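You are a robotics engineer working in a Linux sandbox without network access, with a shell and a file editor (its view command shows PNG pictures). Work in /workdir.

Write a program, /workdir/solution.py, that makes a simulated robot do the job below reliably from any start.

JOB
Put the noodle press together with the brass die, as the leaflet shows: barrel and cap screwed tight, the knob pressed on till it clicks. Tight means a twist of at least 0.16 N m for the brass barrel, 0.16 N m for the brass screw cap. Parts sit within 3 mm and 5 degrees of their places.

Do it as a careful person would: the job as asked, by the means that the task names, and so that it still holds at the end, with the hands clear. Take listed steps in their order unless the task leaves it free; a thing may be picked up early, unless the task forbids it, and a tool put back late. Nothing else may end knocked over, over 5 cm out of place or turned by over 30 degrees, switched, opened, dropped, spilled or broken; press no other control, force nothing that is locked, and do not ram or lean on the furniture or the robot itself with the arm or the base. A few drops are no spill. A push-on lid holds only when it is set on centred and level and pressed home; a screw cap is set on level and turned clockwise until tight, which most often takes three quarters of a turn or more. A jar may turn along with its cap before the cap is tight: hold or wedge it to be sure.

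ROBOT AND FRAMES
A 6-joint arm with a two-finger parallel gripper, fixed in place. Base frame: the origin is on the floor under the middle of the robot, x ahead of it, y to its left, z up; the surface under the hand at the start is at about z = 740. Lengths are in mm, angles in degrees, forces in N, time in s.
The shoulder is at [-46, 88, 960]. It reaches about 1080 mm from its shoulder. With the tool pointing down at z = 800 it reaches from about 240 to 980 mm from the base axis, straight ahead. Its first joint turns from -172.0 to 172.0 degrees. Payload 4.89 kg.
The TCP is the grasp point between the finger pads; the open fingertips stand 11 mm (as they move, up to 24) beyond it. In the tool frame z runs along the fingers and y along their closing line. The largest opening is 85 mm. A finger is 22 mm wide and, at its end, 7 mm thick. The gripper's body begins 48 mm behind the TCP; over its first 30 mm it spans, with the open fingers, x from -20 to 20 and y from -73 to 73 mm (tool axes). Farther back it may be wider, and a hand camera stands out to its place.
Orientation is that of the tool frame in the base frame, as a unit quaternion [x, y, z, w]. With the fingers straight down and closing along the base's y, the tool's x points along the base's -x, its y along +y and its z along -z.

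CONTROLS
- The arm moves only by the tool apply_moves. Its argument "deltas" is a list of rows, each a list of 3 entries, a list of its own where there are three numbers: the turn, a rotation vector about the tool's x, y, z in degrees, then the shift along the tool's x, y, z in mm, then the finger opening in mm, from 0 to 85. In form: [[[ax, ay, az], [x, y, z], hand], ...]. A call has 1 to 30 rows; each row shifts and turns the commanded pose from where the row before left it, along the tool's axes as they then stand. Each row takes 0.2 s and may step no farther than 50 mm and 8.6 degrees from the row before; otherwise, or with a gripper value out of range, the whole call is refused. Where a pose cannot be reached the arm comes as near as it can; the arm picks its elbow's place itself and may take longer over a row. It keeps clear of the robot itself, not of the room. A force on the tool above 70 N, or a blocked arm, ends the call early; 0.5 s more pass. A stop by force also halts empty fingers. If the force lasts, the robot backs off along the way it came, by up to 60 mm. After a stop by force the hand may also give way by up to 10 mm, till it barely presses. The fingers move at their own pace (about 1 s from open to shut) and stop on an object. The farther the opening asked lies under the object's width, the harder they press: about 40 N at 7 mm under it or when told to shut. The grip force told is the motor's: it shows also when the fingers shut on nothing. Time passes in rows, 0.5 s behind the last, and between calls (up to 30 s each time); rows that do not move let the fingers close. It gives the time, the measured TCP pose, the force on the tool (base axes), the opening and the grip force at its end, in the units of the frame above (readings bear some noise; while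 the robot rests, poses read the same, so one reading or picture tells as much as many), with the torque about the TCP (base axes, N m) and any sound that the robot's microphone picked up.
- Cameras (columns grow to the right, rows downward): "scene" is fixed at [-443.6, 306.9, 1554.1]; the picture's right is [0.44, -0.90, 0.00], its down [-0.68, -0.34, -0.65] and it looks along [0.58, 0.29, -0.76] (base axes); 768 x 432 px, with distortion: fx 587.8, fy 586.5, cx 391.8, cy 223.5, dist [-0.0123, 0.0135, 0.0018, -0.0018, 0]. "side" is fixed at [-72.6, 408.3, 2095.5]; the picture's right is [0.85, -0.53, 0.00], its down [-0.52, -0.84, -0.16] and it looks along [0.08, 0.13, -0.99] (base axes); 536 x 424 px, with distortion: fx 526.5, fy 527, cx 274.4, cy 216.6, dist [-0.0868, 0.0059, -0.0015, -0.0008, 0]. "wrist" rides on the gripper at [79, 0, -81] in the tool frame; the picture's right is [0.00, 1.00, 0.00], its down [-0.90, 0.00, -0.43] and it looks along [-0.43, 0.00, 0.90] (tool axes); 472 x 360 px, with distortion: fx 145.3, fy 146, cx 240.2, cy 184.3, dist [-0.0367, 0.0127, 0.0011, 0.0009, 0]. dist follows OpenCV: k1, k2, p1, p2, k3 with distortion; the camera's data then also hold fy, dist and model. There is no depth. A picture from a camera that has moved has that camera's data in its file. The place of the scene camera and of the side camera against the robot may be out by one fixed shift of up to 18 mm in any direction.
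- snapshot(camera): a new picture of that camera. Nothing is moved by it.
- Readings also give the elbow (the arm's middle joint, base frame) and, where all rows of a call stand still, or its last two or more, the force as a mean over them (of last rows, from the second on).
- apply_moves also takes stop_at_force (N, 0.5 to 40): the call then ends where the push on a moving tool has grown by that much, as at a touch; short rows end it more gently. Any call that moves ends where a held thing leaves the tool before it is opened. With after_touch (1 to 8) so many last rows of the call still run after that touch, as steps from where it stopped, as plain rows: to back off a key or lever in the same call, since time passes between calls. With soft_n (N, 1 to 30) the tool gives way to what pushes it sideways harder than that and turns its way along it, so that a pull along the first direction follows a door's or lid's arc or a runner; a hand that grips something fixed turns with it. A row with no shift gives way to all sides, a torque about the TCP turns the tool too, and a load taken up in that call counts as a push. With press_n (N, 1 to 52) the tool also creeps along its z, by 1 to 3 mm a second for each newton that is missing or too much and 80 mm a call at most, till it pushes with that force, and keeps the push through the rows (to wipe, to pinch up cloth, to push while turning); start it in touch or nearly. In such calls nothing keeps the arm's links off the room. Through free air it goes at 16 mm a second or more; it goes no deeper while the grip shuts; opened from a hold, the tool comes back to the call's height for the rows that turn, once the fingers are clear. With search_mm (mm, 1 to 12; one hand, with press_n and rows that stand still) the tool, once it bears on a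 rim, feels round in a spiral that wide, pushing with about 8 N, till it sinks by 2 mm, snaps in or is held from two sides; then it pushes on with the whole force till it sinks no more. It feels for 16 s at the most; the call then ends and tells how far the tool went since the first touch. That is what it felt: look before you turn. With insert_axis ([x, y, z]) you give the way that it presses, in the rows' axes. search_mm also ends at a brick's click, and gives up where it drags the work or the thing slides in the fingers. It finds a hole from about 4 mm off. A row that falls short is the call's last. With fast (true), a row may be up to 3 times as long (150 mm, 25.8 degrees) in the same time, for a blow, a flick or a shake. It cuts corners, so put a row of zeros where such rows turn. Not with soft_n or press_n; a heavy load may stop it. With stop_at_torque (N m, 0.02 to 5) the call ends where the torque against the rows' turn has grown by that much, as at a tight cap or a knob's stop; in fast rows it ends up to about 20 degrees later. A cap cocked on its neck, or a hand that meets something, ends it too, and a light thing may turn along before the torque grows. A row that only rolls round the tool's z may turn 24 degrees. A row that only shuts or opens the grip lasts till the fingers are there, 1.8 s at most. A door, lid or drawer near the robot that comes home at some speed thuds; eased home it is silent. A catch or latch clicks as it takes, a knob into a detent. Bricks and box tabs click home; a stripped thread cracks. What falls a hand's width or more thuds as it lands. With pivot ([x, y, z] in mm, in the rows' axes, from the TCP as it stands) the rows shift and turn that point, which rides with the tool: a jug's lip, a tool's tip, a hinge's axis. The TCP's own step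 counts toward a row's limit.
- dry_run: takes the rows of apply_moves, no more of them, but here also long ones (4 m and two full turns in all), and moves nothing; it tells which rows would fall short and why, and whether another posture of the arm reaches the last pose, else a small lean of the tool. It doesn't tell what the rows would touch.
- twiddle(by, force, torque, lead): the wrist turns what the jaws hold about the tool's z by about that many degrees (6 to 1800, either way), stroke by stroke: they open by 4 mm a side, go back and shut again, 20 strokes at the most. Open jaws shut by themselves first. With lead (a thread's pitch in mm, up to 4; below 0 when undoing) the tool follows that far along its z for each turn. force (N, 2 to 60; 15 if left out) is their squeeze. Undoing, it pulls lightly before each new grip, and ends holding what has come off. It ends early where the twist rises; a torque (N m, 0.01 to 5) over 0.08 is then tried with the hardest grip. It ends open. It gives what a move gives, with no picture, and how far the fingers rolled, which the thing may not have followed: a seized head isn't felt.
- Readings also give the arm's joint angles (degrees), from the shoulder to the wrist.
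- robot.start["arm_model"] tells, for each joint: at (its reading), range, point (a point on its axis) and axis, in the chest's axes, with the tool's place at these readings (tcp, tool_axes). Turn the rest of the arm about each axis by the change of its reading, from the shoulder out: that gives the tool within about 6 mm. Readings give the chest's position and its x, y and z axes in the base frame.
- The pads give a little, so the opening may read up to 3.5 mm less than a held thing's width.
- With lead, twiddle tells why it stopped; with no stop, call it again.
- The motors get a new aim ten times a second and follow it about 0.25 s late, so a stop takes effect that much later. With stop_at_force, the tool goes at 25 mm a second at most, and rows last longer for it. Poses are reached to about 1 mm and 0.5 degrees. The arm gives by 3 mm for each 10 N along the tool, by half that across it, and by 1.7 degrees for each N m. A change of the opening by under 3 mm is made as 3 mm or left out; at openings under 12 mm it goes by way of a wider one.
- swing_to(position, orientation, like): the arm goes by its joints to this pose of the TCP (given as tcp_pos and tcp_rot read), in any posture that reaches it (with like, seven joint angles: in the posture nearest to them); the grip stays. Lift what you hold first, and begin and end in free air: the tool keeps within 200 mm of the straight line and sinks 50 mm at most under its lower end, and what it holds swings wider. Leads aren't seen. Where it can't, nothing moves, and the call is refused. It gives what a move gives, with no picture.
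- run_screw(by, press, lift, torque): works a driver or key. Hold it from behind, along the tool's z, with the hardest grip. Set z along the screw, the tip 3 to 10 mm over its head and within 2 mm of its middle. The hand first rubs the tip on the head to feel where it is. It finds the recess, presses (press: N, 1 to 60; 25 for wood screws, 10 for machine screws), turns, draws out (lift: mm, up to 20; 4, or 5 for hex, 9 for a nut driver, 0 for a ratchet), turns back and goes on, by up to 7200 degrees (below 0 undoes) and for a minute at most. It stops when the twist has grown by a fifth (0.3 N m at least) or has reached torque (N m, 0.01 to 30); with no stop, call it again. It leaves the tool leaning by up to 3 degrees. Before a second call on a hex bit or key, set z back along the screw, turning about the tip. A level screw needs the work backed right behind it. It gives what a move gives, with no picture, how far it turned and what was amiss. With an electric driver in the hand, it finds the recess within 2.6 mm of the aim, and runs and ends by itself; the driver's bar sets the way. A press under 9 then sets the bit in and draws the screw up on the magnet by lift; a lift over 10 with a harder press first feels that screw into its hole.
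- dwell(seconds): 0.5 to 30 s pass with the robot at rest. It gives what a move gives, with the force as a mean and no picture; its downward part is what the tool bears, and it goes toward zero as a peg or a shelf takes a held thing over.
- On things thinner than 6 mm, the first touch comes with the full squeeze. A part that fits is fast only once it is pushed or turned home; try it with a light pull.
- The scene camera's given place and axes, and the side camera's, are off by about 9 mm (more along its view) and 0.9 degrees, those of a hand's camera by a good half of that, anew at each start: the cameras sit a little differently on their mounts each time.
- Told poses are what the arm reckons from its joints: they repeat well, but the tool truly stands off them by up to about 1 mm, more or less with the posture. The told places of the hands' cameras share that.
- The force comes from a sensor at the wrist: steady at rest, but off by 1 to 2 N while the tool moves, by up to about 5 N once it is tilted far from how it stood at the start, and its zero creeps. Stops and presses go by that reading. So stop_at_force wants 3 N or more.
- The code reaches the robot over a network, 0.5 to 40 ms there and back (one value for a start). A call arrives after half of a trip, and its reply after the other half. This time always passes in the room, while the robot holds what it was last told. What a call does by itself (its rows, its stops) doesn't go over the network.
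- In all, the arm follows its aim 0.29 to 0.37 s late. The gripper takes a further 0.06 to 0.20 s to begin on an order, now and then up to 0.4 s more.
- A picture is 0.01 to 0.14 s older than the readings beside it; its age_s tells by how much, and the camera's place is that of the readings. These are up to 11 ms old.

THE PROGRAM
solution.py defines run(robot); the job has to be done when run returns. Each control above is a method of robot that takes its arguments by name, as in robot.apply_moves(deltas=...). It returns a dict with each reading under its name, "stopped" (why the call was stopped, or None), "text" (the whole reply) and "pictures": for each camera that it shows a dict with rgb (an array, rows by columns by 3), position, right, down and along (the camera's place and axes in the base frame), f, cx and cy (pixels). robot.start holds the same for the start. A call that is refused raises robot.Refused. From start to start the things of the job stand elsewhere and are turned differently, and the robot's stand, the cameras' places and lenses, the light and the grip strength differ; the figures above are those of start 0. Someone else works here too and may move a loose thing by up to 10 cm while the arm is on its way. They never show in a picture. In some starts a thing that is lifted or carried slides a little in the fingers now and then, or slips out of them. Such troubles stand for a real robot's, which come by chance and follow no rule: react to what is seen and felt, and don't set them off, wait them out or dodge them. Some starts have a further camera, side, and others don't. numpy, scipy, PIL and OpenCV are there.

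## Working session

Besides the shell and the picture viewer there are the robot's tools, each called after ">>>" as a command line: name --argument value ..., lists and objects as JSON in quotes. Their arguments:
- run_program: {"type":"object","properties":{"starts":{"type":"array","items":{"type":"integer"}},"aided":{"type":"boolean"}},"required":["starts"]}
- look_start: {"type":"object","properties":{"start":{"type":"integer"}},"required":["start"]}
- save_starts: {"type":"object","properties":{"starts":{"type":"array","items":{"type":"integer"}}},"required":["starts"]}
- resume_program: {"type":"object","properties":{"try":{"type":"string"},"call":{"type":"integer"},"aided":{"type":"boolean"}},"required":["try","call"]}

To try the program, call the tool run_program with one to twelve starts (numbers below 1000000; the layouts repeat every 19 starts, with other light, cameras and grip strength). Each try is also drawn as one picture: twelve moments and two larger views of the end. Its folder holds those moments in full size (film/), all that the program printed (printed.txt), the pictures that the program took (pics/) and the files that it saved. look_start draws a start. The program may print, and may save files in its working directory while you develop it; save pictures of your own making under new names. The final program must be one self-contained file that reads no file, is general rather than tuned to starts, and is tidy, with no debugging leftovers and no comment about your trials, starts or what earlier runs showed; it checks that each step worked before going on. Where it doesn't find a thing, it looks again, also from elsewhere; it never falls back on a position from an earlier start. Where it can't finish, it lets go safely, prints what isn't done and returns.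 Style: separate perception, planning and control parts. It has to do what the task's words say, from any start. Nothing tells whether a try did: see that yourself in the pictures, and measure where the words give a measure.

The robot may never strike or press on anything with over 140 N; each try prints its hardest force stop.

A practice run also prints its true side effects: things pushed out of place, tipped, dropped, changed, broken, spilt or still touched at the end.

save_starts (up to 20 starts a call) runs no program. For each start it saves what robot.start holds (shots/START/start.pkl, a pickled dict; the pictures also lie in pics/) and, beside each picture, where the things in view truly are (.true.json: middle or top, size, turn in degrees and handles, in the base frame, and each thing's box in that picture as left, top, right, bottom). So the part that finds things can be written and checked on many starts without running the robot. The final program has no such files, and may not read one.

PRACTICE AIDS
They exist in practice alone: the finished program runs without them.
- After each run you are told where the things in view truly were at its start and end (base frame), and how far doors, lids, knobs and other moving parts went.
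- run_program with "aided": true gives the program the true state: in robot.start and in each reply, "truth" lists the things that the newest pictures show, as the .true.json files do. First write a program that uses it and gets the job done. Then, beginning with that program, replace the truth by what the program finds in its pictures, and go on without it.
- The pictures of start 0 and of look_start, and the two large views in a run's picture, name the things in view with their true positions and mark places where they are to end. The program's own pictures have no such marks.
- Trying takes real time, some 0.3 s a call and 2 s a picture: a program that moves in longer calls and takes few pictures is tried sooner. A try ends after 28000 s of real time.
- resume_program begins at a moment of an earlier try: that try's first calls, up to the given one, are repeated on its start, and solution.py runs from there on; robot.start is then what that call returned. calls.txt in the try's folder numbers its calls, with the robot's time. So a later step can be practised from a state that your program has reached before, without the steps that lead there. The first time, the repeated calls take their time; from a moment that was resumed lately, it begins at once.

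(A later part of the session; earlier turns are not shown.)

```bash
cd /workdir && cat src/40_plan.py src/50_arm.py
```

```text
@dataclass
class Hold:
    """A part in the hand, with its pose in the tool frame and how the camera saw it when it was gripped."""
    part: Part
    pose: Pose
    seen: np.ndarray = None

    @property
    def pitch(self):
        """Angle between the part and a part that hangs upright in line with the tool."""
        return np.degrees(np.arctan2(self.pose.axis[0], -self.pose.axis[2]))

    def tool_at(self, foot, rot):
        return foot - rot @ self.pose.foot


def jaw_for(part):
    return float(np.clip(part.width + 18.0, 44.0, 85.0))


@dataclass
class Grasp:
    pos: np.ndarray
    rot: np.ndarray
    above: np.ndarray   # where the straight approach begins
    lean: float
    roll: float
    margin: float = 0.0

    def repeats(self, other):
        return span(self.pos, other.pos) < 15.0 and np.linalg.norm(turn_between(self.rot, other.rot)) < 15.0


def rise_over(part, pose, pos):
    """How far the TCP must rise from `pos` for the fingertips to clear the part."""
    top = max(pose.point(h)[2] + r * np.hypot(*pose.axis[:2]) for piece in part.pieces for h, r in piece)
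    return max(top + 36.0 - pos[2], 20.0)


def make_grasp(sighting, yaw, lean, roll):
    """Pinches the part across its axis, fingertips clear of the bench; `roll` turns the hand about that axis."""
    part, pose = sighting.part, sighting.pose
    rolled = turn(roll * pose.axis)
    rot = rolled @ pointing_down(yaw, lean)
    tips = pose.point(part.pinch_at(sighting.slope)) + 12.0 * rot[:, 2]
    if lean and part.height < 20.0:
        tips = tips + 6.0 * np.sign(rot[2, 0]) * rot[:, 0]
    lowest = tips[2] - 11.0 * abs(rot[2, 0]) - (jaw_for(part) / 2.0 + 7.0) * abs(rot[2, 1])
    short = BENCH + (3.0 if lean else 4.0) - lowest
    pos = tips + (min(short / rot[2, 2], 0.0) - finger_reach(part.width)) * rot[:, 2]
    return Grasp(pos, rot, pos + rise_over(part, pose, pos) * rolled[:, 2], lean, roll)


class Planner:
    """Chooses poses and routes that the arm can reach and that keep clear of the room."""

    AMPLE, STEEPEST = 22.0, 62.0

    def __init__(self, kin, room, opening, hold=None):
        self.kin, self.room, self.hold = kin, room, hold
        self.hand = hand_spheres(opening)
        self.body = self.hand[self.hand[:, 2] < -45.0]
        self.load = part_spheres(hold.part, hold.pose) if hold else np.zeros((0, 4))

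    @staticmethod
    def over_bench(spheres):
        """The margin to the bench itself, whose height is known better than anything else."""
        gap = np.min(spheres[:, 2] - spheres[:, 3]) - BENCH
        return gap + 8.0 if gap > 4.0 else -np.inf

    def margin(self, pos, rot):
        """The gap round the hand, its load and the wrist, up to an ample one; -inf if out of reach."""
        solution = self.kin.solve(pos, rot)
        if solution is None:
            return -np.inf
        links = np.column_stack([solution[1][1:], np.full(3, 55.0)])
        everything = np.vstack([placed(self.hand, pos, rot), placed(self.load, pos, rot), links])
        return min(self.room.clearance(everything), self.over_bench(placed(self.body, pos, rot)), self.AMPLE)

    def sweep(self, start, end):
        """The smallest margin on the way between two poses."""
        pose, length, turned = self.kin.between(start, end)
        poses = [pose(f) for f in np.linspace(0.0, 1.0, int(max(length / 20.0, turned / 10.0)) + 2)]
        margin = min(self.margin(*p) for p in poses)
        if margin > -np.inf and np.abs(np.diff([self.kin.solve(*p)[0] for p in poses])).max() > 90.0:
            return -np.inf
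        return margin

    def route(self, start, end):
        """Waypoints up, across and down, as low as is clear."""
        enough = min(self.margin(*start), self.margin(*end), 15.0) - 3.0
        best = -np.inf, None
        for z in np.arange(max(start[0][2], end[0][2]), BENCH + 420.0, 20.0):
            rise, fall = ((self.kin.within_reach(at(pos, z), rot), rot) for pos, rot in (start, end))
            margin = self.sweep(rise, fall)
            if margin > best[0] + 2.0:
                best = margin, [rise, fall, end]
            if margin >= max(enough, 5.0):
                break
        if best[1] is None:
            raise Trouble("there is no route")
        return best[1]

    def look_pose(self, point, z, yaw_now, best_spin=0.0, then_over=False):
        """A pose with the camera straight over the point, or as nearly as can be."""
        options = []
        for spin in range(-150, 151, 15):
            yaw = self.kin.yaw(point, spin)
            rot = pointing_down(yaw)
            for height in (z, z + 50.0, z + 100.0):
                ideal = at(point, height) - CAMERA_OUT * rot[:, 0]
                pos = self.kin.within_reach(ideal, rot)
                margin = self.margin(pos, rot)
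                if then_over:
                    margin = min(margin, self.margin(at(point, height), rot) + 10.0)
                cost = 0.5 * span(pos, ideal) + 0.15 * (height - z)
                cost += 0.02 * abs(wrap(yaw - yaw_now)) + 0.03 * abs(spin - best_spin)
                options.append((margin - cost, pos, rot))
                if margin >= self.AMPLE:
                    break
        score, pos, rot = max(options, key=lambda option: option[0])
        if score == -np.inf:
            raise Trouble("the place is out of reach")
        return pos, rot

    def yaws(self, sighting):
        """Yaws at which the fingers close across the part, each with the way (1 or -1) to lean to stand it up."""
        if abs(sighting.slope) != 90.0:
            return [(sighting.values[2], 1.0), (sighting.values[2] + 180.0, -1.0)]
        ways = (1.0,) if sighting.slope > 0.0 else (1.0, -1.0)
        return list(product((self.kin.yaw(sighting.values, spin) for spin in range(-160, 161, 10)), ways))

    def rated(self, grasp, limit=np.inf):
        grasp.margin = min(self.margin(grasp.pos, grasp.rot), self.margin(grasp.above, grasp.rot) + 10.0, limit)
        return grasp

    def plain_grasps(self, sighting):
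        """The ways to take a part from about straight above."""
        rolls = (0,) if abs(sighting.slope) == 90.0 else (0, -12, 12, -22, 22)
        for yaw, lean, roll in product({yaw for yaw, _ in self.yaws(sighting)}, (0, -8, 8, -14, 14, -20, 20), rolls):
            yield self.rated(make_grasp(sighting, yaw, lean, roll))

    def turning_grasps(self, sighting):
        """The leaning ways to take a toppled part, so that it can be set down in its next rest toward upright."""
        slope = sighting.part.next_slope(sighting.slope)
        then, swing = resting(sighting.part, slope)(np.zeros(3)), slope - sighting.slope
        for (yaw, way), lean in product(self.yaws(sighting), np.arange(swing - 58.0, 58.1, 4.0)):
            grasp = make_grasp(sighting, yaw, -way * lean, 0)
            rot = pointing_down(0.0, way * (swing - lean))
            held = sighting.pose.in_frame(grasp.pos, grasp.rot)
            yield self.rated(grasp, self.over_bench(placed(self.body, then.foot - rot @ held.foot, rot)))

    def grasp(self, sighting, yaw_now, failed, must_turn):
        """The best way to take a part: one that can stand it up, if that is needed and there is room."""
        def worth(grasp):
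            return grasp.margin - 20.0 * sum(grasp.repeats(other) for other in failed)

        def score(grasp, best_lean, strictness):
            return worth(grasp) - strictness * (abs(abs(grasp.lean) - best_lean) + abs(grasp.roll)) \
                - 0.02 * abs(wrap(bearing(grasp.rot[:, 0]) - yaw_now))

        swing = sighting.part.next_slope(sighting.slope) - sighting.slope
        if swing:
            turning = max(self.turning_grasps(sighting), key=lambda g: score(g, swing / 2.0, 0.2))
            if worth(turning) > (0.0 if must_turn else 8.0):
                return turning
        best = max(self.plain_grasps(sighting), key=lambda g: score(g, 0.0, 0.3 if swing else 2.5))
        if best.margin == -np.inf:
            raise Trouble(f"the {sighting.part.name} is out of reach")
        return best

    def set_downs(self, near, stand):
        """(pos, rot, sighting) of good ways to put the held part on a free spot, the best first."""
        part, pitch = self.hold.part, self.hold.pitch
        for slope in sorted(part.slopes, reverse=True):
            tips = [tip for tip in {90.0 - slope, slope - 90.0} if abs(wrap(pitch - tip)) <= self.STEEPEST]
            options = []
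            for cost, spot in self.free_spots(near, stand) if tips else ():
                for spin in range(-150, 151, 20):
                    yaw = self.kin.yaw(spot, spin)
                    rot = pointing_down(yaw, wrap(pitch - tips[0]))
                    sighting = Sighting(part, slope, at(spot, yaw + (0.0 if tips[0] > 0 else 180.0)), belief=0.7)
                    pos = self.hold.tool_at(sighting.pose.foot, rot)
                    margin = min(self.margin(pos, rot), self.margin(pos + 60.0 * UP, rot))
                    if abs(slope) != 90.0 and margin > 0.0:
                        then = Planner(self.kin, self.room, jaw_for(part)).turning_grasps(sighting)
                        margin = min(margin, max(grasp.margin for grasp in then))
                    if margin > 0.0:
                        options.append((margin - cost - 0.02 * abs(spin), pos, rot, sighting))
            for option in sorted(options, key=lambda option: -option[0])[:20]:
                yield option[1:]

    def free_spots(self, near, stand):
        """(cost, place) with bare bench all round and well within reach: roomy ones near a point first."""
        spots = []
        for x, y in product(range(-360, 361, 40), repeat=2):
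            spot = stand.foot + [x, y, 0.0]
            room = self.room.clearance(np.array([[*spot[:2], BENCH + 20.0, 60.0]]))
            if room > 0.0 and 400.0 < span(spot, self.kin.base) < 830.0:
                spots.append((0.03 * span(spot, near) - 0.08 * min(room, 60.0), spot))
        return sorted(spots, key=lambda item: item[0])[:40]


# ----------------------------------------------------------------------------
# Control
# ----------------------------------------------------------------------------

LOW, HIGH, TOP = BENCH + 150.0, BENCH + 245.0, BENCH + 305.0


class Arm:
    """Moves in base coordinates, keeping track of the commanded pose and of what the fingers hold."""

    def __init__(self, robot):
        self.robot = robot
        self.kin = Kinematics(robot.start)
        self.hold = None
        self.sounds = []
        self._read(robot.start)
        self.jaw = min(85.0, self.opening)
        self.aim = (self.pos, self.rot)

    def _read(self, reply):
        self.pos = np.array(reply["tcp_pos"], float)
        self.rot = Rotation.from_quat(reply["tcp_rot"]).as_matrix()
        self.opening = reply["opening"]
        self.sounds += re.findall(r"heard: (.*)", reply["text"])

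    def _call(self, control, **arguments):
        try:
            reply = getattr(self.robot, control)(**arguments)
        except self.robot.Refused as refusal:
            raise Trouble(f"the robot refused a call ({refusal})") from refusal
        self._read(reply)
        return reply

    def _row(self, turned=(0, 0, 0), shift=(0, 0, 0)):
        return [[float(v) for v in turned], [float(v) for v in shift], float(self.jaw)]

    def _rows(self, pos, rot, step, eased):
        pose, length, turned = self.kin.between(self.aim, (pos, rot))
        count = max(1, int(np.ceil(max(length / step, turned / 8.4))))
        weights = np.r_[0.3, 0.6, np.ones(count - 1), 0.6, 0.3] if eased and count > 1 else np.ones(count)
        rows, (last_pos, last_rot) = [], self.aim
        for fraction in np.cumsum(weights) / weights.sum():
            next_pos, next_rot = pose(fraction)
            rows.append(self._row(turn_between(last_rot, next_rot), last_rot.T @ (next_pos - last_pos)))
            last_pos, last_rot = next_pos, next_rot
        return rows

    def _send(self, rows, **options):
        """Runs the rows. Returns why they were stopped, or None."""
        for first in range(0, len(rows), 30):
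            stopped = self._call("apply_moves", deltas=rows[first:first + 30], **options)["stopped"]
            if stopped and "left the tool" in stopped and self.hold:
                self.aim = (self.pos, self.rot)
                raise Trouble(f"the {self.hold.part.name} slipped out of the fingers")
            if stopped:
                return stopped
        return None

    def move(self, pos, rot=None, step=45.0):
        """A move through free air; it ends at rest."""
        rot = self.aim[1] if rot is None else rot
        stopped = self._send(self._rows(pos, rot, step, eased=True) + [self._row()])
        miss, twist = self.pos - pos, turn_between(rot, self.rot)
        if stopped or np.linalg.norm(miss) > 6.0:
            self.aim = (self.pos, self.rot)
            if stopped or np.linalg.norm(miss) > 15.0:
                raise Trouble(f"a move fell short ({stopped})")
            return
        trust = 0.8 if np.linalg.norm(miss) > 0.8 else 0.4
        self.aim = (pos + trust * miss, rot @ turn(twist * (0.8 if np.linalg.norm(twist) > 0.45 else 0.3)))

    def rise_to(self, z, step=45.0):
        """Goes straight up to this height, as far as it is within reach."""
        if z > self.pos[2] + 1.0:
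            self.move(self.kin.within_reach(at(self.aim[0], z), self.aim[1]), step=step)

    def feel(self, pos, force, step=3.0):
        """A slow straight move that ends at a touch. Returns whether it touched."""
        origin, rot = self.aim
        stopped = self._send(self._rows(pos, rot, step, eased=False), stop_at_force=force)
        way = unit(pos - origin)
        self.aim = (origin + way * ((self.pos - origin) @ way) if stopped else pos, rot)
        return bool(stopped)

    def press(self, force, search=None):
        """Pushes along the tool with this force; with `search`, it first feels round for the way in."""
        options = {"search_mm": search} if search else {}
        self._send([self._row()] * 10, press_n=force, **options)
        self.aim = (self.pos, self.aim[1])

    def twiddle(self, by, torque, lead):
        """Turns the held part stroke by stroke. Returns how far it went and whether the twist ended it."""
        reply = self._call("twiddle", by=by, force=30, torque=torque, lead=lead)
        self.aim, self.jaw = (self.pos, self.rot), min(85.0, self.opening)
        return abs(reply.get("fingers rolled", 0.0)), "twist" in (reply["stopped"] or "")

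    def set_jaw(self, opening):
        self.jaw = float(np.clip(opening, 0.0, 85.0))
        self._send([self._row()])

    def grip(self, part):
        """Shuts the fingers firmly. Returns whether they have the part."""
        self.set_jaw(part.width - 12.0)
        return self.has(part)

    def has(self, part):
        return abs(self.opening - part.width) < 3.5

    def picture(self, camera):
        return self.robot.snapshot(camera=camera)["pictures"][camera]

    @property
    def yaw(self):
        return bearing(self.rot[:, 0])

    @property
    def load(self):
        """The held part's pose in the base frame."""
        return self.hold.pose.from_frame(self.pos, self.rot)
```

```bash
cd /workdir && cat src/60_lookout.py src/70_handler.py src/80_job.py; cat dev/hook.py dev/sabotage.py dev/rd.py
```

```text
class Lookout:
    """Takes the hand camera about the bench and keeps the scene up to date."""

    def __init__(self, arm, cameras):
        self.arm, self.kin = arm, arm.kin
        self.fixed_cameras = [name for name in cameras if name != "wrist"]
        self.mount, self.tint, self.scene = np.zeros(6), None, None

    def view(self):
        arm = self.arm
        return View(arm.picture("wrist"), self.mount, placed(hand_spheres(arm.opening), arm.pos, arm.rot), self.tint)

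    def stand_guesses(self):
        """Where the fixed cameras, and the hand's from where it is, show the stand; the likeliest first."""
        views = [View(self.arm.picture(name)) for name in self.fixed_cameras] + [self.view()]
        found = [(likeness(view, STAND, s.pose), s.values) for view in views for s in proposals(view, STAND)]
        return [at(values, BENCH) for _, values in sorted(found, key=lambda item: -item[0])]

    def circle_stand(self, place):
        """Views of the stand from all round and from straight above, following it as they show it."""
        arm, views = self.arm, []
        for index, (spin, out, z) in enumerate(((-90, 190, HIGH), (0, 190, HIGH), (90, 190, HIGH),
                                                (130, 0, LOW), (0, 0, LOW), (-130, 0, LOW))):
            rot = pointing_down(self.kin.yaw(place, spin))
            pos = at(place, z) + (out - CAMERA_OUT) * rot[:, 0]
            if index == 0:
                arm.move(self.kin.within_reach(at(arm.pos, TOP), arm.rot))
                arm.move(self.kin.within_reach(at(pos, TOP), rot), rot)
            arm.move(self.kin.within_reach(pos, rot), rot)
            if index == 0:
                self.tint = tint_round(self.view(), place)
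            view = self.view()
            seen = max(proposals(view, STAND), key=lambda s: likeness(view, STAND, s.pose), default=None)
            if seen and span(seen.values, place) < (30.0 if views else 150.0):
                views.append(view)
                place = at(seen.values, BENCH)
            elif len(views) < index or index > 2:
                return None
        return views, place

    def get_bearings(self):
        """Finds the stand, calibrates the hand camera on it and takes stock of the bench."""
        for attempt in range(8):
            self.tint = None
            guesses = self.stand_guesses()
            if not guesses:
                self.arm.rise_to(TOP + 60.0)
                rot = pointing_down(self.kin.yaw(self.arm.pos, (0, 90, -90, 150)[attempt % 4]))
                self.arm.move(self.kin.within_reach(self.arm.pos, rot), rot)
                continue
            circled = self.circle_stand(guesses[attempt // 2 % len(guesses)])
            if circled:
                views, place = circled
                mount, stand, agrees = calibrate(views, place)
                if agrees > 0.8 - 0.04 * attempt:
                    self.mount, self.scene = mount, Scene(stand)
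                    for view in views:
                        self.scene.track(view)
                    for view in views:
                        self.scene.chart(view)
                    return
        raise Trouble("the stand was not found")

    def planner(self, opening=None, without=None):
        return Planner(self.kin, Room(self.scene, without), opening or self.arm.opening, self.arm.hold)

    def travel(self, pos, rot):
        arm = self.arm
        for via_pos, via_rot in self.planner(max(arm.opening, arm.jaw)).route(arm.aim, (pos, rot)):
            if np.linalg.norm(via_pos - arm.aim[0]) > 2.0 or not np.allclose(via_rot, arm.aim[1], atol=0.02):
                arm.move(via_pos, via_rot)

    def look(self, chart=True):
        """Takes a picture and brings the scene up to date with what it shows beside the hand and its load."""
        view = self.view()
        beside = view.without(self.arm.hold.part, self.arm.load) if self.arm.hold else view
        self.scene.track(beside)
        if chart:
            self.scene.chart(beside)
        return view

    def look_down_on(self, point, z, spin=0.0, then_over=False):
        self.travel(*self.planner().look_pose(point, z, self.arm.yaw, spin, then_over))
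        return self.look()

    def search(self, part, radius):
        """Looks over the bench in a ring round the stand, until the part shows."""
        centre = self.scene.stand.foot
        for angle in bearing(self.kin.base - centre) + np.array([0.0, 55.0, 110.0, -55.0, -110.0, 180.0]):
            point = centre + radius * heading(angle)
            if span(point, self.kin.base) < 350.0:
                continue
            planner = self.planner()
            pos, rot = planner.look_pose(point, HIGH, angle)
            if planner.margin(pos, rot) > 5.0:
                self.travel(pos, rot)
                self.look()
                guess = self.scene.best().get(part)
                if guess and guess.belief > 0.5:
                    return

    def locate(self, part):
        """Finds a loose part and measures its place from straight above."""
        self.arm.jaw = 85.0
        radii = [180.0, 330.0, 480.0]
        for attempt in range(12):
            guess = self.scene.best().get(part)
            if guess is None or guess.belief < 0.25 or attempt in (3, 6, 9):
                if not radii:
                    break
                self.search(part, radii.pop(0))
                continue
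            z = LOW + 0.4 * max(part.height - 75.0, 0.0) + 20.0 * (attempt % 2)
            view = self.look_down_on(guess.values, z, spin=(0.0, 0.0, 90.0, -90.0)[attempt % 4])
            found, quality = self.scene.measure(view, guess)
            if quality > max(1.3 - 0.05 * attempt, 1.0):
                return found
        raise Trouble(f"the {part.name} was not found")

    def measure_stand(self, view):
        """The stand's pose; None if the view does not show it where it was thought to be."""
        if self.arm.hold:
            view = view.without(self.arm.hold.part, self.arm.load)
        sighting = Sighting(STAND, 90.0, at(self.scene.stand.foot, 0.0)).refit(view)
        return sighting.pose if sighting.agrees > 0.6 else None


class Handler:
    """Picks loose parts up, stands them upright and puts them down."""

    def __init__(self, lookout):
        self.lookout, self.arm, self.scene = lookout, lookout.arm, lookout.scene
        self.failed = []            # grasps on which the fingers met something
        self.slide_limit = 2.6      # pixels
        self.safe_height = BENCH    # above this the hand is free to move aside

    def held_fit(self, view, start):
        return fit_held(view, self.arm.hold.part, self.arm.load, self.arm.rot[:, 1], start)

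    def check_hold(self, view):
        """Makes sure that the part is still in the fingers, and as it was gripped."""
        hold = self.arm.hold
        if not self.arm.has(hold.part):
            raise Trouble(f"the {hold.part.name} slipped out of the fingers")
        if self.held_fit(view, hold.seen)[1] > self.slide_limit:
            self.slide_limit += 0.5
            raise Trouble(f"the {hold.part.name} slid in the fingers")

    def pick(self, sighting, must_turn):
        arm, part = self.arm, sighting.part
        grasp = self.lookout.planner(jaw_for(part), part).grasp(sighting, arm.yaw, self.failed, must_turn)
        arm.jaw = jaw_for(part)
        self.lookout.travel(grasp.above, grasp.rot)
        self.safe_height = grasp.above[2]
        if not sighting.stays(self.lookout.look(chart=False)):
            self.scene.doubted.append(sighting)
            raise Trouble(f"the {part.name} is not where it was seen")
        if arm.feel(grasp.pos, 7.0, step=4.0):
            self.failed.append(grasp)
            raise Trouble(f"the fingers met something beside the {part.name}")
        if not arm.grip(part):
            self.scene.doubted.append(sighting)
            raise Trouble(f"the fingers missed the {part.name}")
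        gripped = sighting.pose.in_frame(arm.pos, arm.rot)
        arm.hold = Hold(part, Pose(gripped.foot * [1, 0, 1], unit(gripped.axis * [1, 0, 1])))
        self.scene.remove(sighting)
        arm.hold.seen = self.held_fit(self.lookout.view(), np.zeros(2))[0]
        arm.move(grasp.above, step=20.0)

    def release(self, z):
        """Opens the fingers round the part and draws them straight up to this height."""
        part, self.arm.hold = self.arm.hold.part, None
        self.arm.set_jaw(part.width + 14.0)
        self.arm.rise_to(z, step=15.0)

    def set_down(self):
        """Puts the held part on a free spot, as nearly upright as the hold allows."""
        arm, part, planner = self.arm, self.arm.hold.part, self.lookout.planner()
        for pos, rot, sighting in planner.set_downs(arm.pos, self.scene.stand):
            try:
                planner.route(arm.aim, (pos + 25.0 * UP, rot))
            except Trouble:
                continue
            self.lookout.travel(pos + 25.0 * UP, rot)
            self.safe_height = pos[2] + rise_over(part, sighting.pose, pos)
            arm.feel(pos - 12.0 * UP, 4.0, step=1.5)
            self.scene.restore(part, sighting)
            self.release(self.safe_height)
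            return
        raise Trouble(f"there is no free spot for the {part.name}")

    def fetch(self, part):
        """Ends with the part hanging upright in the hand, in line with the tool."""
        last_slope = None
        for _ in range(7):
            sighting = self.lookout.locate(part)
            self.pick(sighting, must_turn=sighting.slope == last_slope)
            if sighting.slope == 90.0 and abs(self.arm.hold.pitch) < 3.0:
                return
            last_slope = sighting.slope
            self.set_down()
        raise Trouble(f"the {part.name} could not be stood upright")

    def clear_hand(self):
        """Lifts clear and puts down whatever is still in the fingers."""
        arm = self.arm
        if arm.hold and not arm.grip(arm.hold.part):
            self.scene.restore(arm.hold.part)
            arm.hold = None
        if not arm.hold:
            arm.set_jaw(arm.opening + 20.0)
        arm.rise_to(self.safe_height, step=15.0)
        if arm.hold:
            self.set_down()


class Assembler:
    """Puts the parts onto the stand, one step of the leaflet after the other."""

    def __init__(self, handler):
        self.handler, self.lookout, self.arm, self.scene = handler, handler.lookout, handler.arm, handler.scene

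    def bring(self, step):
        """Carries the held part to just over its place."""
        arm, lookout = self.arm, self.lookout
        for _ in range(5):
            z = max(arm.hold.tool_at(at((0, 0), BENCH + step.clear + 14.0), arm.rot)[2], LOW)
            view = lookout.look_down_on(self.scene.stand.foot, z, then_over=True)
            self.handler.check_hold(view)
            stand = lookout.measure_stand(view)
            if stand is None:
                lookout.search(STAND, 150.0)
                continue
            self.scene.stand, off = stand, at(stand.foot - view.position, 0.0)
            if np.linalg.norm(off) > 45.0 and arm.kin.reaches(arm.pos + off, arm.rot):
                continue
            rot = pointing_down(arm.yaw, arm.hold.pitch)
            arm.move(arm.hold.tool_at(stand.point(step.clear + 12.0), rot), rot, step=20.0)
            self.handler.safe_height = arm.pos[2]
            view = lookout.look(chart=False)
            self.handler.check_hold(view)
            again = lookout.measure_stand(view)
            if again and span(again.foot, stand.foot) < 3.0:
                return
        raise Trouble("the stand was not found again")

    def insert(self, step):
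        """Lowers the held part until it bears, feeling for the way in where it sticks."""
        arm = self.arm
        for searched in range(3):
            arm.feel(arm.aim[0] + (BENCH + step.touch - 4.0 - arm.load.foot[2]) * UP, step.push, step=1.8)
            if arm.load.foot[2] < BENCH + step.touch + 2.2:
                return
            if searched < 2:
                arm.press(max(step.push, 8.0), search=4.0)
        raise Trouble(f"the {step.part.name} does not go in")

    def screw(self, step):
        """Turns the part clockwise until the twist says that it is tight."""
        turned = 0.0
        for _ in range(4):
            rolled, tight = self.arm.twiddle(720.0, TWIST, step.lead)
            turned += rolled
            if tight and turned > 180.0:
                return
            if tight:
                break
        self.unscrew(step)
        raise Trouble(f"the {step.part.name} does not run on its thread")

    def unscrew(self, step):
        self.arm.twiddle(-1440.0, 0.5, -step.lead)

    def press_home(self, step, start):
        """Feels for the part's top with the shut fingers, from this height down, and presses on it.

        Returns the height of the top over the bench, or None if nothing is there."""
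        arm, reach = self.arm, finger_reach(0.0)
        rot = pointing_down(arm.yaw)
        top = self.scene.stand.point(step.top + reach) + step.aside * rot[:, 0]
        self.handler.safe_height = BENCH + max(start, step.clear) + reach + 12.0
        arm.rise_to(self.handler.safe_height)
        arm.set_jaw(0.0)
        arm.move(at(top, arm.aim[0][2]), rot)
        touched = arm.feel(top + 5.0 * UP, 5.0, step=4.0) or arm.feel(top - 4.0 * UP, 5.0, step=1.2)
        if touched and step.press > 5.0 and arm.pos[2] < top[2] + 6.0:
            arm.sounds.clear()
            for _ in range(3):
                arm.press(step.press)
                arm.move(arm.aim[0] + 4.0 * UP)
                if arm.sounds or not step.clicks:
                    break
            touched = arm.feel(top - 4.0 * UP, 5.0, step=1.2)
        height = arm.pos[2] - reach - BENCH
        arm.rise_to(self.handler.safe_height + 10.0)
        return height if touched else None

    def take_off(self, step, hold, top):
        """Grips a part that sits badly, as it was held before, and frees it."""
        arm, part = self.arm, step.part
        rot = pointing_down(arm.yaw, hold.pitch)
        pos = hold.tool_at(self.scene.stand.point(top - part.height), rot)
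        arm.jaw = jaw_for(part)
        arm.move(at(pos, arm.aim[0][2]), rot)
        arm.feel(pos, 7.0)
        self.handler.safe_height = hold.tool_at(self.scene.stand.point(step.clear + 14.0), rot)[2]
        arm.hold = hold
        if arm.grip(part) and step.lead:
            self.unscrew(step)

    def check_seat(self, step, hold, start):
        """Presses the part home and measures how it sits; one that sits badly is taken off again."""
        top = self.press_home(step, start)
        if top is None:
            self.scene.restore(step.part)
            raise Trouble(f"the {step.part.name} is not on the press")
        unheard = step.clicks and not self.arm.sounds
        if top > step.top + (0.8 if unheard else 2.2):
            self.take_off(step, hold, top)
            raise Trouble(f"the {step.part.name} is not home")
        self.scene.mounted.append(step)

    def install(self, step):
        arm = self.arm
        self.handler.fetch(step.part)
        hold = arm.hold
        try:
            self.bring(step)
            self.insert(step)
        except Trouble:
            if arm.has(step.part) or span(arm.pos, self.scene.stand.foot) > 40.0:
                raise
            arm.hold = None
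            self.check_seat(step, hold, step.clear + step.part.height)
            return
        if step.lead:
            self.screw(step)
        self.handler.release(self.handler.safe_height + 30.0)
        self.check_seat(step, hold, step.top)

    def assemble(self):
        for step in STEPS:
            for _ in range(8):
                try:
                    self.handler.clear_hand()
                    self.install(step)
                    break
                except Trouble as trouble:
                    print(f"Trying again: {trouble}.")
            else:
                raise Trouble(f"the {step.part.name} could not be fitted")

    def leave(self):
        """Ends with an empty hand, well clear of the bench."""
        for _ in range(3):
            try:
                self.handler.clear_hand()
                self.arm.rise_to(TOP + 30.0)
                return
            except Trouble as trouble:
                print(f"While letting go: {trouble}.")


def run(robot):
    lookout = Lookout(Arm(robot), robot.start["pictures"])
    try:
        lookout.get_bearings()
        assembler = Assembler(Handler(lookout))
        try:
            assembler.assemble()
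        finally:
            assembler.leave()
    except Trouble as trouble:
        done = lookout.scene.mounted if lookout.scene else []
        print(f"Stopped: {trouble}. Not fitted: {', '.join(step.part.name for step in STEPS if step not in done)}.")
    else:
        print("The noodle press is put together.")


# ---- debugging hook
import pickle, time, traceback
_LOG=open('log.txt','w'); _D=[]; _T={}; _L=[None]; _ctx=[]; _R=[None]
def log(*a):
    print(f'{_R[0].t:6.1f}',*[np.round(x,1).tolist() if isinstance(x,np.ndarray) else round(float(x),2) if isinstance(x,float) else x for x in a],file=_LOG,flush=True)
_N={'stand':'press stand','brass die':'brass noodle die','barrel':'brass barrel','plunger':'plunger','cap':'brass screw cap','knob':'red knob'}
def _true(part):
    t=_T.get(_N[part.name]); return (t['centre'],t['tilt'],t['yaw']) if t else None
class _Robot:
    def __init__(s,r): s.r=r; s.start=r.start; s.n=0; s.t=0.; s.reply=r.start; s.Refused=r.Refused; _R[0]=s
    def __getattr__(s,k):
        def f(**kw):
            rep=getattr(s.r,k)(**kw); s.n+=1; s.t=rep.get('t',s.t); s.reply=rep if k!="snapshot" else getattr(s,"reply")
            for t in rep.get('truth') or []: _T[t['name']]=t
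            if k=='snapshot':
                l=_L[0]; a=l.arm; pic=dict(rep['pictures'][kw['camera']]); pic['rgb']=np.array(pic['rgb'])
                _D.append(dict(name='/'.join(_ctx),cam=kw['camera'],pic=pic,pos=a.pos,rot=a.rot,opening=a.opening,truth=dict(_T),mount=l.mount,tint=l.tint,call=s.n,
                   hold=a.hold and (a.hold.part.name,a.hold.pose.foot,a.hold.pose.axis),stand=l.scene and l.scene.stand.foot))
            elif rep['stopped'] or 'heard' in rep['text'] or k=='twiddle' or 'press_n' in kw:
                log('   #',s.n,k,{a:b for a,b in kw.items() if a!='deltas'},np.array(rep['tcp_pos']),'F',np.array(rep['ft_force']),'Tz',rep['torque'][2],'o',rep['opening'],(rep['stopped'] or '')[:60],re.findall(r'heard: .*|fingers rolled: .*|search.*',rep['text']))
            return rep
        return f
def _wrap(cls,name,after=None):
    f=getattr(cls,name)
    def g(s,*a,**k):
        _ctx.append(name)
        try:
            r=f(s,*a,**k)
            if after: log(name,f'#{_R[0].n} p{len(_D)-1}',*after(s,r,*a))
            return r
        except Trouble as e:
            if not hasattr(e,'told'): log('/'.join(_ctx),f'#{_R[0].n} p{len(_D)-1}','TROUBLE',e); e.told=1
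            raise
        finally: _ctx.pop()
    setattr(cls,name,g)
_wrap(Lookout,'get_bearings',lambda s,r:(s.mount,s.scene.stand.foot,_true(STAND),{p.name:round(float(g.belief),2) for p,g in s.scene.best().items()}))
_wrap(Lookout,'locate',lambda s,r,p:(p.name,r.slope,r.values,r.agrees,_true(p)))
_wrap(Lookout,'search',lambda s,r,p,rad:(p.name,rad))
_wrap(Handler,'pick',lambda s,r,*a:(s.arm.opening,s.arm.hold.pose.foot,'pitch',s.arm.hold.pitch,'spin',_R[0].reply['joint angles'][-1]))
_wrap(Handler,'set_down',lambda s,r:(s.arm.pos,s.scene.sightings[0].slope,s.scene.sightings[0].values))
_wrap(Assembler,'bring',lambda s,r,st:(s.scene.stand.foot,_true(STAND),'held',_true(st.part)))
_wrap(Assembler,'insert',lambda s,r,st:(s.arm.load.foot[2]-740,s.arm.pos))
_wrap(Assembler,'screw'); _wrap(Assembler,'take_off',lambda s,r,*a:(s.arm.opening,)); _wrap(Assembler,'check_seat'); _wrap(Handler,'clear_hand')
_wrap(Assembler,'press_home',lambda s,r,st,z:(st.part.name,r,st.top))
_fh=fit_held
def fit_held(view,part,*a):
    r=_fh(view,part,*a)
    if r[1]>1.5 and 'pick' not in _ctx: log('   held',f'p{len(_D)-1}',r[0]-a[-1],r[1],_true(part))
    return r
_init=Lookout.__init__
def _i(s,*a): _init(s,*a); _L[0]=s
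Lookout.__init__=_i
_run=run
def run(robot):
    for t in robot.start.get('truth') or []: _T[t['name']]=t
    try: _run(_Robot(robot))
    except Exception: traceback.print_exc(file=_LOG); print('CRASH'); _LOG.flush()
    st={k:v for k,v in robot.start.items()}
    pickle.dump(dict(start=st,D=_D),open('run.pkl','wb')); log('cpu',time.process_time())


def _drops(self):
    arm,h,lo=self.arm,self.handler,self.lookout
    rng=np.random.default_rng(int(abs(self.scene.stand.foot[0])*1000))
    def fetch(part):
        for k in range(3):
            try: h.clear_hand(); h.fetch(part); return True
            except Trouble as e:
                if 'not found' in str(e): break
        h.clear_hand(); return False
    for part,lean in SEQ:
        if not fetch(part): log('NOFETCH',part.name); continue
        pl=lo.planner(); spots=pl.free_spots(self.scene.stand.foot,self.scene.stand)
        spot=max(spots,key=lambda s:pl.room.clearance(np.array([[*s[1][:2],BENCH+20,60.]])))[1]
        rot=pointing_down(arm.kin.yaw(spot,rng.uniform(-120,120)),-lean)
        try:
            lo.travel(arm.hold.tool_at(at(spot,BENCH+rng.uniform(*HT)),rot),rot)
        except Trouble: continue
        h.safe_height=arm.pos[2]; arm.hold=None; arm.set_jaw(part.width+6); arm._call('dwell',seconds=2); self.scene.restore(part)
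        h.clear_hand(); arm.jaw=85; lo.look_down_on(spot,HIGH); t=_true(part); log('DROPPED',part.name,lean,t,f'p{len(_D)-1}')
        if SHOOT:
            try:
                for k in range(2):
                    rot=pointing_down(arm.kin.yaw(t[0],(-60,60)[k])); lo.travel(at(t[0],LOW+30)+60*rot[:,0],rot); lo.look()
                lo.look_down_on(t[0],LOW)
            except Trouble: pass
        ok=fetch(part); log('RESULT',part.name,'tilt',t[1],'OK' if ok else 'FAIL',_true(part))
        h.clear_hand()

_print=print
def print(*a,**k):
    if k: _print(*a,**k)
SHOOT=False; HT=(30,70); SEQ=[(PLUNGER,35),(PLUNGER,40),(PLUNGER,30)]
_bring=Assembler.bring; _screw=Assembler.screw; _once=set(); _assemble=Assembler.assemble
def first(*k):
    if k in _once: return False
    _once.add(k); return True
def bring(self,step):
    _bring(self,step); arm=self.arm
    if MODE[0]=='over' and first(step.part.name):
        arm.move(arm.aim[0]+MODE[1]*arm.rot[:,0]); log('SABOTAGE let go'); arm.set_jaw(step.part.width+5); arm.set_jaw(0 if step.part is PLUNGER else step.part.width+5); raise Trouble('test slip')
    if MODE[0]=='tilt' and step.lead and first(step.part.name):
        foot=arm.load.foot; rot=arm.rot@turn([0,MODE[1],0]); arm.move(arm.hold.tool_at(foot,rot),rot); log('SABOTAGE tilt')
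def screw(self,step):
    _screw(self,step)
    if MODE[0]=='undo' and first(step.part.name):
        log('SABOTAGE undo'); self.unscrew(step); raise Trouble('test undo')
def assemble(self):
    global MODE
    p=self.scene.stand.foot[:2]
    MODE=min(MODES,key=lambda m:span(m[0],p))[1]; log('MODE',MODE)
    (_drops if MODE[0]=='drops' else _assemble)(self)
Assembler.bring=bring; Assembler.screw=screw; Assembler.assemble=assemble
MODES=[((81,739),('drops',)),((111,839),('drops',)),((437,480),('drops',)),((-3,738),('over',0.)),((-8,781),('over',7.)),((7,769),('tilt',7.)),((47,783),('undo',))]
import sys,time; sys.path.insert(0,'/workdir/dev')
from data import *
M=lib()
PARTS={s.part.name:s.part for s in M.STEPS}
def load(name):
    return pickle.load(open(glob.glob(f'/workdir/runs/{name}/run.pkl')[-1],'rb'))
def view(d,mount=None): return M.View(d['pic'],d['mount'] if mount is None else mount,M.placed(M.hand_spheres(d['opening']),d['pos'],d['rot']),d.get('tint'))
def scene(R,upto):
    D=R['D']; first=[i for i,d in enumerate(D) if d['stand'] is not None][0]; m=D[first]['mount']
    sc=M.Scene(M.Pose(D[first]['stand'],M.UP)); vs=[view(d,m) for d in D[first-6:first]]
    for v in vs: sc.track(v)
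    for v in vs: sc.chart(v)
    for d in D[first:upto+1]:
        if d['hold']: continue
        v=view(d); sc.track(v)
        if 'pick' not in d['name']: sc.chart(v)
    return sc
```

```bash
cd /workdir && cut -c1-230 runs/018_start42/log.txt | head -40; ls runs/018_start42
```

```text
  30.0 get_bearings #18 p9 [-0.7, 4.2, 5.3, -0.2, 0.2, 0.2] [7.4, 768.8, 740.0] ([7.0, 769.0, 781.0], 0, 5.0) {'stand': 0.99, 'cap': 0.98, 'barrel': 0.96, 'brass die': 0.96, 'knob': 0.83, 'plunger': 0.55}
  30.0 MODE ('tilt', 7.0)
  47.3 locate #21 p10 brass die 90.0 [-145.9, 669.2, 0.0] 1.0 ([-147.0, 670.0, 745.0], 0, -30.0)
  57.8 pick #28 p12 44.0 [-0.2, -0.0, 26.7] pitch 0.11 spin 20.2
  67.0 bring #33 p14 [7.7, 768.5, 740.0] ([7.0, 769.0, 781.0], 0, 5.0) held ([8.0, 769.0, 840.0], 0, -22.0)
  71.3    # 34 apply_moves {'stop_at_force': 5.0} [7.5, 768.4, 844.6] F [0.0, 0.5, 0.7] Tz 0.01 o 44.0 stopped in row 12: the force on the tool changed by as much  []
  71.3 insert #34 p14 77.9 [7.5, 768.4, 844.6]
  83.6 press_home #41 p14 brass die None 88.0
  83.6 check_seat #41 p14 TROUBLE the brass die is not on the press
 114.5 search #55 p20 brass die 180.0
 114.5 locate #55 p20 TROUBLE the place is out of reach
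 117.4 locate #56 p20 TROUBLE the place is out of reach
 118.5 locate #57 p20 TROUBLE the place is out of reach
 119.6 locate #58 p20 TROUBLE the place is out of reach
 120.8 locate #59 p20 TROUBLE the place is out of reach
 121.9 locate #60 p20 TROUBLE the place is out of reach
 123.1 locate #61 p20 TROUBLE the place is out of reach
 126.3 cpu 30.19
calls.txt
film
film.png
log.txt
pics
printed.txt
run.pkl
solution.py
```

```bash
cd /workdir && cut -c1-260 runs/018_start43/log.txt | head -60; echo; cut -c1-260 runs/018_start51/log.txt | head -60
```

```text
  28.9 get_bearings #18 p9 [-5.8, -5.5, 6.7, -0.1, -0.1, -0.5] [47.5, 783.2, 740.0] ([47.0, 783.0, 781.0], 0, 7.0) {'knob': 0.98, 'stand': 0.97, 'cap': 0.95, 'brass die': 0.94, 'barrel': 0.91, 'plunger': 0.6}
  28.9 MODE ('undo',)
  46.5 locate #21 p10 brass die 90.0 [-131.7, 890.2, 0.0] 0.96 ([-132.0, 890.0, 745.0], 0, -90.0)
  56.7 pick #28 p12 44.0 [0.4, -0.0, 26.3] pitch -0.07 spin -120.1
  67.5 bring #33 p14 [47.4, 783.2, 740.0] ([47.0, 783.0, 781.0], 0, 7.0) held ([47.0, 783.0, 839.0], 0, 137.0)
  71.8    # 34 apply_moves {'stop_at_force': 5.0} [47.5, 783.6, 845.2] F [1.8, 0.6, 1.0] Tz 0.01 o 44.0 stopped in row 12: the force on the tool changed by as much  []
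  71.8 insert #34 p14 78.9 [47.5, 783.6, 845.2]
  83.1    # 40 apply_moves {'stop_at_force': 5.0} [47.3, 783.4, 851.8] F [1.1, 0.0, 1.6] Tz 0.01 o 0.0 stopped in row 8: the force on the tool changed by as much a []
  85.8    # 41 apply_moves {'press_n': 15.0} [47.3, 783.4, 851.8] F [0.6, -3.8, 16.7] Tz 0.03 o 0.0  []
  88.4    # 43 apply_moves {'stop_at_force': 5.0} [47.3, 783.4, 851.8] F [1.1, 0.5, 1.7] Tz 0.02 o 0.0 stopped in row 4: the force on the tool changed by as much a []
  89.5 press_home #44 p14 brass die 87.4 88.0
  94.9 locate #48 p15 barrel -3.3 [-93.5, 661.7, 129.1] 0.93 ([-94.0, 661.0, 768.0], 93, 129.0)
 109.5 pick #55 p17 50.9 [51.8, 0.0, 6.2] pitch -93.05 spin -36.8
 122.5    # 58 apply_moves {'stop_at_force': 4.0} [-70.5, 598.1, 775.4] F [0.9, 0.2, -1.6] Tz 0.03 o 50.9 stopped in row 20: the force on the tool changed by as much  []
 126.1 set_down #60 p17 [-70.3, 597.7, 834.5] -3.3 [-72.6, 583.2, 439.9]
 129.9 locate #63 p18 barrel -3.3 [-70.5, 583.2, 80.2] 0.97 ([-71.0, 583.0, 768.0], 93, 21.0)
 144.4 pick #70 p20 50.9 [37.2, -0.0, 45.2] pitch -46.17 spin 4.8
 155.6    # 73 apply_moves {'stop_at_force': 4.0} [-65.5, 580.8, 798.7] F [0.7, 0.1, -1.7] Tz 0.03 o 50.9 stopped in row 20: the force on the tool changed by as much  []
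 159.6 set_down #75 p20 [-65.5, 580.6, 850.9] 90.0 [-72.6, 583.2, 519.9]
 165.1 locate #78 p21 barrel 90.0 [-71.6, 583.1, 519.9] 1.0 ([-72.0, 583.0, 777.0], 0, -14.0)
 176.7 pick #85 p23 50.9 [0.3, -0.0, 61.0] pitch 0.24 spin -0.1
 185.1 bring #90 p25 [47.6, 783.3, 740.0] ([47.0, 783.0, 781.0], 0, 7.0) held ([48.0, 784.0, 878.0], 0, -23.0)
 189.0    # 91 apply_moves {'stop_at_force': 6.0} [47.3, 783.6, 883.6] F [-0.2, 0.8, -1.3] Tz 0.0 o 50.9 stopped in row 12: the force on the tool changed by as much  []
 189.0 insert #91 p25 82.6 [47.3, 783.6, 883.6]
 244.5    # 92 twiddle {'by': 720.0, 'force': 30, 'torque': 0.24, 'lead': 1.7} [47.2, 783.2, 881.3] F [1.0, 0.0, 0.3] Tz 0.0 o 64.3  ['fingers rolled: 720.0']
 284.3    # 93 twiddle {'by': 720.0, 'force': 30, 'torque': 0.24, 'lead': 1.7} [46.9, 783.0, 879.7] F [1.7, 0.7, 0.7] Tz 0.0 o 64.3 the twist at the wrist rose to the torque asked for ['fingers rolled: 350.0']
 284.3 SABOTAGE undo
 356.2    # 94 twiddle {'by': -1440.0, 'force': 30, 'torque': 0.5, 'lead': -1.7} [47.3, 783.1, 883.2] F [1.2, 0.2, 1.4] Tz 0.01 o 64.3  ['fingers rolled: -880.0']
 368.1 clear_hand/set_down #99 p25 TROUBLE a move fell short (None)
 371.1 clear_hand #101 p25 TROUBLE a move fell short (None)
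 375.8    # 104 apply_moves {} [-72.5, 624.1, 868.0] F [2.0, -1.6, -16.7] Tz -0.01 o 50.4 stopped in row 5: the force on the tool passed its limit at  []
 375.8 clear_hand/set_down #104 p25 TROUBLE a move fell short (stopped in row 5: the force on the tool passed its limit at 70 N (the readings are from after the stop); the commanded pose is now the measured one)
 380.9    # 107 apply_moves {} [-72.3, 626.2, 868.2] F [0.4, -4.7, -11.0] Tz 0.0 o 50.4 stopped in row 6: the force on the tool passed its limit at  []
 380.9 clear_hand/set_down #107 p25 TROUBLE a move fell short (stopped in row 6: the force on the tool passed its limit at 76 N (the readings are from after the stop); the commanded pose is now the measured one)
 387.2    # 111 apply_moves {} [-72.7, 625.2, 868.2] F [1.6, -3.1, -11.4] Tz -0.02 o 50.9 stopped in row 6: the force on the tool passed its limit at  []
 387.2 clear_hand/set_down #111 p25 TROUBLE a move fell short (stopped in row 6: the force on the tool passed its limit at 76 N (the readings are from after the stop); the commanded pose is now the measured one)
 391.9    # 114 apply_moves {} [-73.0, 623.9, 868.8] F [1.3, -3.5, -13.4] Tz -0.03 o 50.4 stopped in row 5: the force on the tool passed its limit at  []
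 391.9 clear_hand/set_down #114 p25 TROUBLE a move fell short (stopped in row 5: the force on the tool passed its limit at 70 N (the readings are from after the stop); the commanded pose is now the measured one)
 397.0    # 117 apply_moves {} [-73.5, 625.8, 868.2] F [-0.2, -5.4, -9.8] Tz 0.0 o 50.4 stopped in row 6: the force on the tool passed its limit at  []
 397.0 clear_hand/set_down #117 p25 TROUBLE a move fell short (stopped in row 6: the force on the tool passed its limit at 77 N (the readings are from after the stop); the commanded pose is now the measured one)
 403.3    # 121 apply_moves {} [-72.0, 625.3, 868.1] F [1.1, -4.3, -11.9] Tz -0.01 o 50.9 stopped in row 6: the force on the tool passed its limit at  []
 403.3 clear_hand/set_down #121 p25 TROUBLE a move fell short (stopped in row 6: the force on the tool passed its limit at 78 N (the readings are from after the stop); the commanded pose is now the measured one)
 408.5    # 124 apply_moves {} [-72.1, 626.4, 867.7] F [0.8, -3.1, -12.4] Tz -0.02 o 51.2 stopped in row 6: the force on the tool passed its limit at  []
 408.5 clear_hand/set_down #124 p25 TROUBLE a move fell short (stopped in row 6: the force on the tool passed its limit at 74 N (the readings are from after the stop); the commanded pose is now the measured one)
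 414.8    # 128 apply_moves {} [-72.4, 624.9, 866.9] F [0.1, -5.3, -9.3] Tz 0.0 o 51.5 stopped in row 6: the force on the tool passed its limit at  []
 414.8 clear_hand/set_down #128 p25 TROUBLE a move fell short (stopped in row 6: the force on the tool passed its limit at 78 N (the readings are from after the stop); the commanded pose is now the measured one)
 414.8 cpu 36.73

  29.5 get_bearings #18 p9 [3.5, -0.5, 3.1, -0.2, 0.5, -0.3] [-2.9, 737.4, 740.0] ([-3.0, 738.0, 781.0], 0, -68.0) {'stand': 0.99, 'barrel': 0.96, 'cap': 0.95, 'brass die': 0.94, 'knob': 0.92, 'plunger': 0.42}
  29.5 MODE ('over', 0.0)
  44.9 locate #21 p10 brass die 90.0 [-178.0, 827.6, 0.0] 0.9 ([-177.0, 827.0, 745.0], 0, 68.0)
  55.0 pick #28 p12 44.0 [0.4, -0.0, 26.0] pitch 0.11 spin -80.0
  64.6 bring #33 p14 [-2.6, 737.2, 740.0] ([-3.0, 738.0, 781.0], 0, -68.0) held ([-3.0, 737.0, 840.0], 0, -25.0)
  66.4 SABOTAGE let go
  75.9    # 41 apply_moves {'stop_at_force': 5.0} [-2.9, 737.7, 851.9] F [0.0, 0.1, 0.7] Tz 0.02 o 0.0 stopped in row 8: the force on the tool changed by as much a []
  78.6    # 42 apply_moves {'press_n': 15.0} [-2.9, 737.6, 851.8] F [-0.2, -3.4, 14.5] Tz 0.02 o 0.0  []
  81.0    # 44 apply_moves {'stop_at_force': 5.0} [-2.9, 737.5, 851.9] F [0.0, 0.7, 1.2] Tz 0.02 o 0.0 stopped in row 4: the force on the tool changed by as much a []
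  82.1 press_home #45 p14 brass die 87.5 88.0
  87.2 locate #49 p15 barrel -3.3 [-11.0, 559.8, 149.7] 0.96 ([-10.0, 560.0, 768.0], 93, 149.0)
 103.0 pick #56 p17 50.8 [36.8, -0.0, 45.1] pitch -46.1 spin -39.3
 114.6    # 59 apply_moves {'stop_at_force': 4.0} [-9.7, 535.9, 798.7] F [0.3, -0.3, -1.8] Tz 0.03 o 50.8 stopped in row 20: the force on the tool changed by as much  []
 118.1 set_down #61 p17 [-9.5, 535.6, 850.5] 90.0 [-2.6, 537.2, 372.3]
 123.5 locate #64 p18 barrel 90.0 [-2.6, 537.1, 372.3] 1.0 ([-3.0, 538.0, 777.0], 0, -168.0)
 135.3 pick #71 p20 50.8 [-0.1, -0.0, 61.0] pitch 0.09 spin 0.0
 143.3 bring #76 p22 [-2.8, 737.6, 740.0] ([-3.0, 738.0, 781.0], 0, -68.0) held ([-2.0, 738.0, 877.0], 0, -166.0)
 145.2 SABOTAGE let go
 154.3    # 84 apply_moves {'stop_at_force': 5.0} [-5.7, 714.2, 921.4] F [-0.1, 0.1, 1.4] Tz 0.02 o 0.0 stopped in row 5: the force on the tool changed by as much a []
 155.4 press_home #85 p22 barrel 157.0 153.0
 177.0    # 89 twiddle {'by': -1440.0, 'force': 30, 'torque': 0.5, 'lead': -1.7} [-2.6, 737.9, 882.6] F [0.1, -0.1, 0.4] Tz 0.01 o 64.0 the twist at the wrist rose to the torque asked for ['fingers rolled: -12.0']
 177.0 take_off #89 p22 64.0
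 177.0 check_seat #89 p22 TROUBLE the barrel is not home
 186.1    # 94 apply_moves {} [-2.7, 540.6, 868.3] F [-1.0, -4.7, -1.3] Tz -0.02 o 50.4 stopped in row 6: the force on the tool passed its limit at  []
 186.1 clear_hand/set_down #94 p22 TROUBLE a move fell short (stopped in row 6: the force on the tool passed its limit at 102 N (the readings are from after the stop); the commanded pose is now the measured one)
 192.0    # 98 apply_moves {} [-3.3, 537.2, 867.9] F [-2.3, -2.9, -2.1] Tz -0.02 o 50.4 stopped in row 5: the force on the tool passed its limit at  []
 192.0 clear_hand/set_down #98 p22 TROUBLE a move fell short (stopped in row 5: the force on the tool passed its limit at 70 N (the readings are from after the stop); the commanded pose is now the measured one)
 196.9    # 101 apply_moves {} [-3.1, 538.1, 867.0] F [0.8, -5.4, 2.6] Tz 0.04 o 50.8 stopped in row 6: the force on the tool passed its limit at  []
 196.9 clear_hand/set_down #101 p22 TROUBLE a move fell short (stopped in row 6: the force on the tool passed its limit at 90 N (the readings are from after the stop); the commanded pose is now the measured one)
 201.9    # 104 apply_moves {} [-2.9, 537.8, 867.0] F [0.3, -5.8, 2.0] Tz 0.05 o 51.2 stopped in row 6: the force on the tool passed its limit at  []
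 201.9 clear_hand/set_down #104 p22 TROUBLE a move fell short (stopped in row 6: the force on the tool passed its limit at 96 N (the readings are from after the stop); the commanded pose is now the measured one)
 206.7    # 107 apply_moves {} [-2.7, 537.7, 867.2] F [-1.8, -3.4, -1.5] Tz -0.01 o 50.8 stopped in row 5: the force on the tool passed its limit at  []
 206.7 clear_hand/set_down #107 p22 TROUBLE a move fell short (stopped in row 5: the force on the tool passed its limit at 79 N (the readings are from after the stop); the commanded pose is now the measured one)
 211.6    # 110 apply_moves {} [-2.5, 537.7, 867.1] F [1.3, -6.2, 1.8] Tz -0.02 o 50.8 stopped in row 6: the force on the tool passed its limit at  []
 211.6 clear_hand/set_down #110 p22 TROUBLE a move fell short (stopped in row 6: the force on the tool passed its limit at 98 N (the readings are from after the stop); the commanded pose is now the measured one)
 216.6    # 113 apply_moves {} [-2.8, 537.0, 867.1] F [0.8, -5.2, 2.0] Tz 0.06 o 50.8 stopped in row 6: the force on the tool passed its limit at  []
 216.6 clear_hand/set_down #113 p22 TROUBLE a move fell short (stopped in row 6: the force on the tool passed its limit at 95 N (the readings are from after the stop); the commanded pose is now the measured one)
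 222.6    # 117 apply_moves {} [-3.3, 536.8, 867.4] F [0.3, -5.5, 1.8] Tz 0.04 o 51.2 stopped in row 6: the force on the tool passed its limit at  []
 222.6 clear_hand/set_down #117 p22 TROUBLE a move fell short (stopped in row 6: the force on the tool passed its limit at 94 N (the readings are from after the stop); the commanded pose is now the measured one)
 227.6    # 120 apply_moves {} [-3.5, 537.7, 867.5] F [0.4, -6.3, 2.1] Tz 0.04 o 50.8 stopped in row 6: the force on the tool passed its limit at  []
 227.6 clear_hand/set_down #120 p22 TROUBLE a move fell short (stopped in row 6: the force on the tool passed its limit at 98 N (the readings are from after the stop); the commanded pose is now the measured one)
 233.7    # 124 apply_moves {} [-3.6, 536.3, 867.4] F [1.1, -5.7, 1.7] Tz 0.01 o 50.8 stopped in row 6: the force on the tool passed its limit at  []
 233.7 clear_hand/set_down #124 p22 TROUBLE a move fell short (stopped in row 6: the force on the tool passed its limit at 97 N (the readings are from after the stop); the commanded pose is now the measured one)
 233.7 cpu 26.33
```

```bash
cd /workdir && sed -n 30,60p runs/018_start42/calls.txt | cut -c1-200; cat runs/018_start42/printed.txt | head -30; ls runs/018_start42/pics | head -40
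```

```text
30 62.7 s apply_moves
31 62.7 s snapshot
32 67.0 s apply_moves
33 67.1 s snapshot
34 71.3 s apply_moves
35 72.6 s apply_moves
36 74.9 s apply_moves
37 76.6 s apply_moves
38 77.7 s apply_moves
39 80.2 s apply_moves
40 82.5 s apply_moves
41 83.6 s apply_moves
42 84.9 s apply_moves
43 87.0 s apply_moves
44 89.1 s apply_moves
45 89.2 s snapshot
46 93.4 s apply_moves
47 93.5 s snapshot
48 99.4 s apply_moves
49 99.5 s snapshot
50 104.3 s apply_moves
51 104.4 s snapshot
52 109.4 s apply_moves
53 109.4 s snapshot
54 114.5 s apply_moves
55 114.5 s snapshot
56 117.4 s apply_moves
57 118.5 s apply_moves
58 119.6 s apply_moves
59 120.8 s apply_moves
60 121.9 s apply_moves
000_scene.json
000_scene.png
000_side.json
000_side.png
000_wrist.json
000_wrist.png
001_scene.json
001_scene.png
002_side.json
002_side.png
003_wrist.json
003_wrist.png
008_wrist.json
008_wrist.png
009_wrist.json
009_wrist.png
012_wrist.json
012_wrist.png
014_wrist.json
014_wrist.png
017_wrist.json
017_wrist.png
019_wrist.json
019_wrist.png
022_wrist.json
022_wrist.png
026_wrist.json
026_wrist.png
030_wrist.json
030_wrist.png
034_wrist.json
034_wrist.png
039_wrist.json
039_wrist.png
041_wrist.json
041_wrist.png
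057_wrist.json
057_wrist.png
059_wrist.json
059_wrist.png
```

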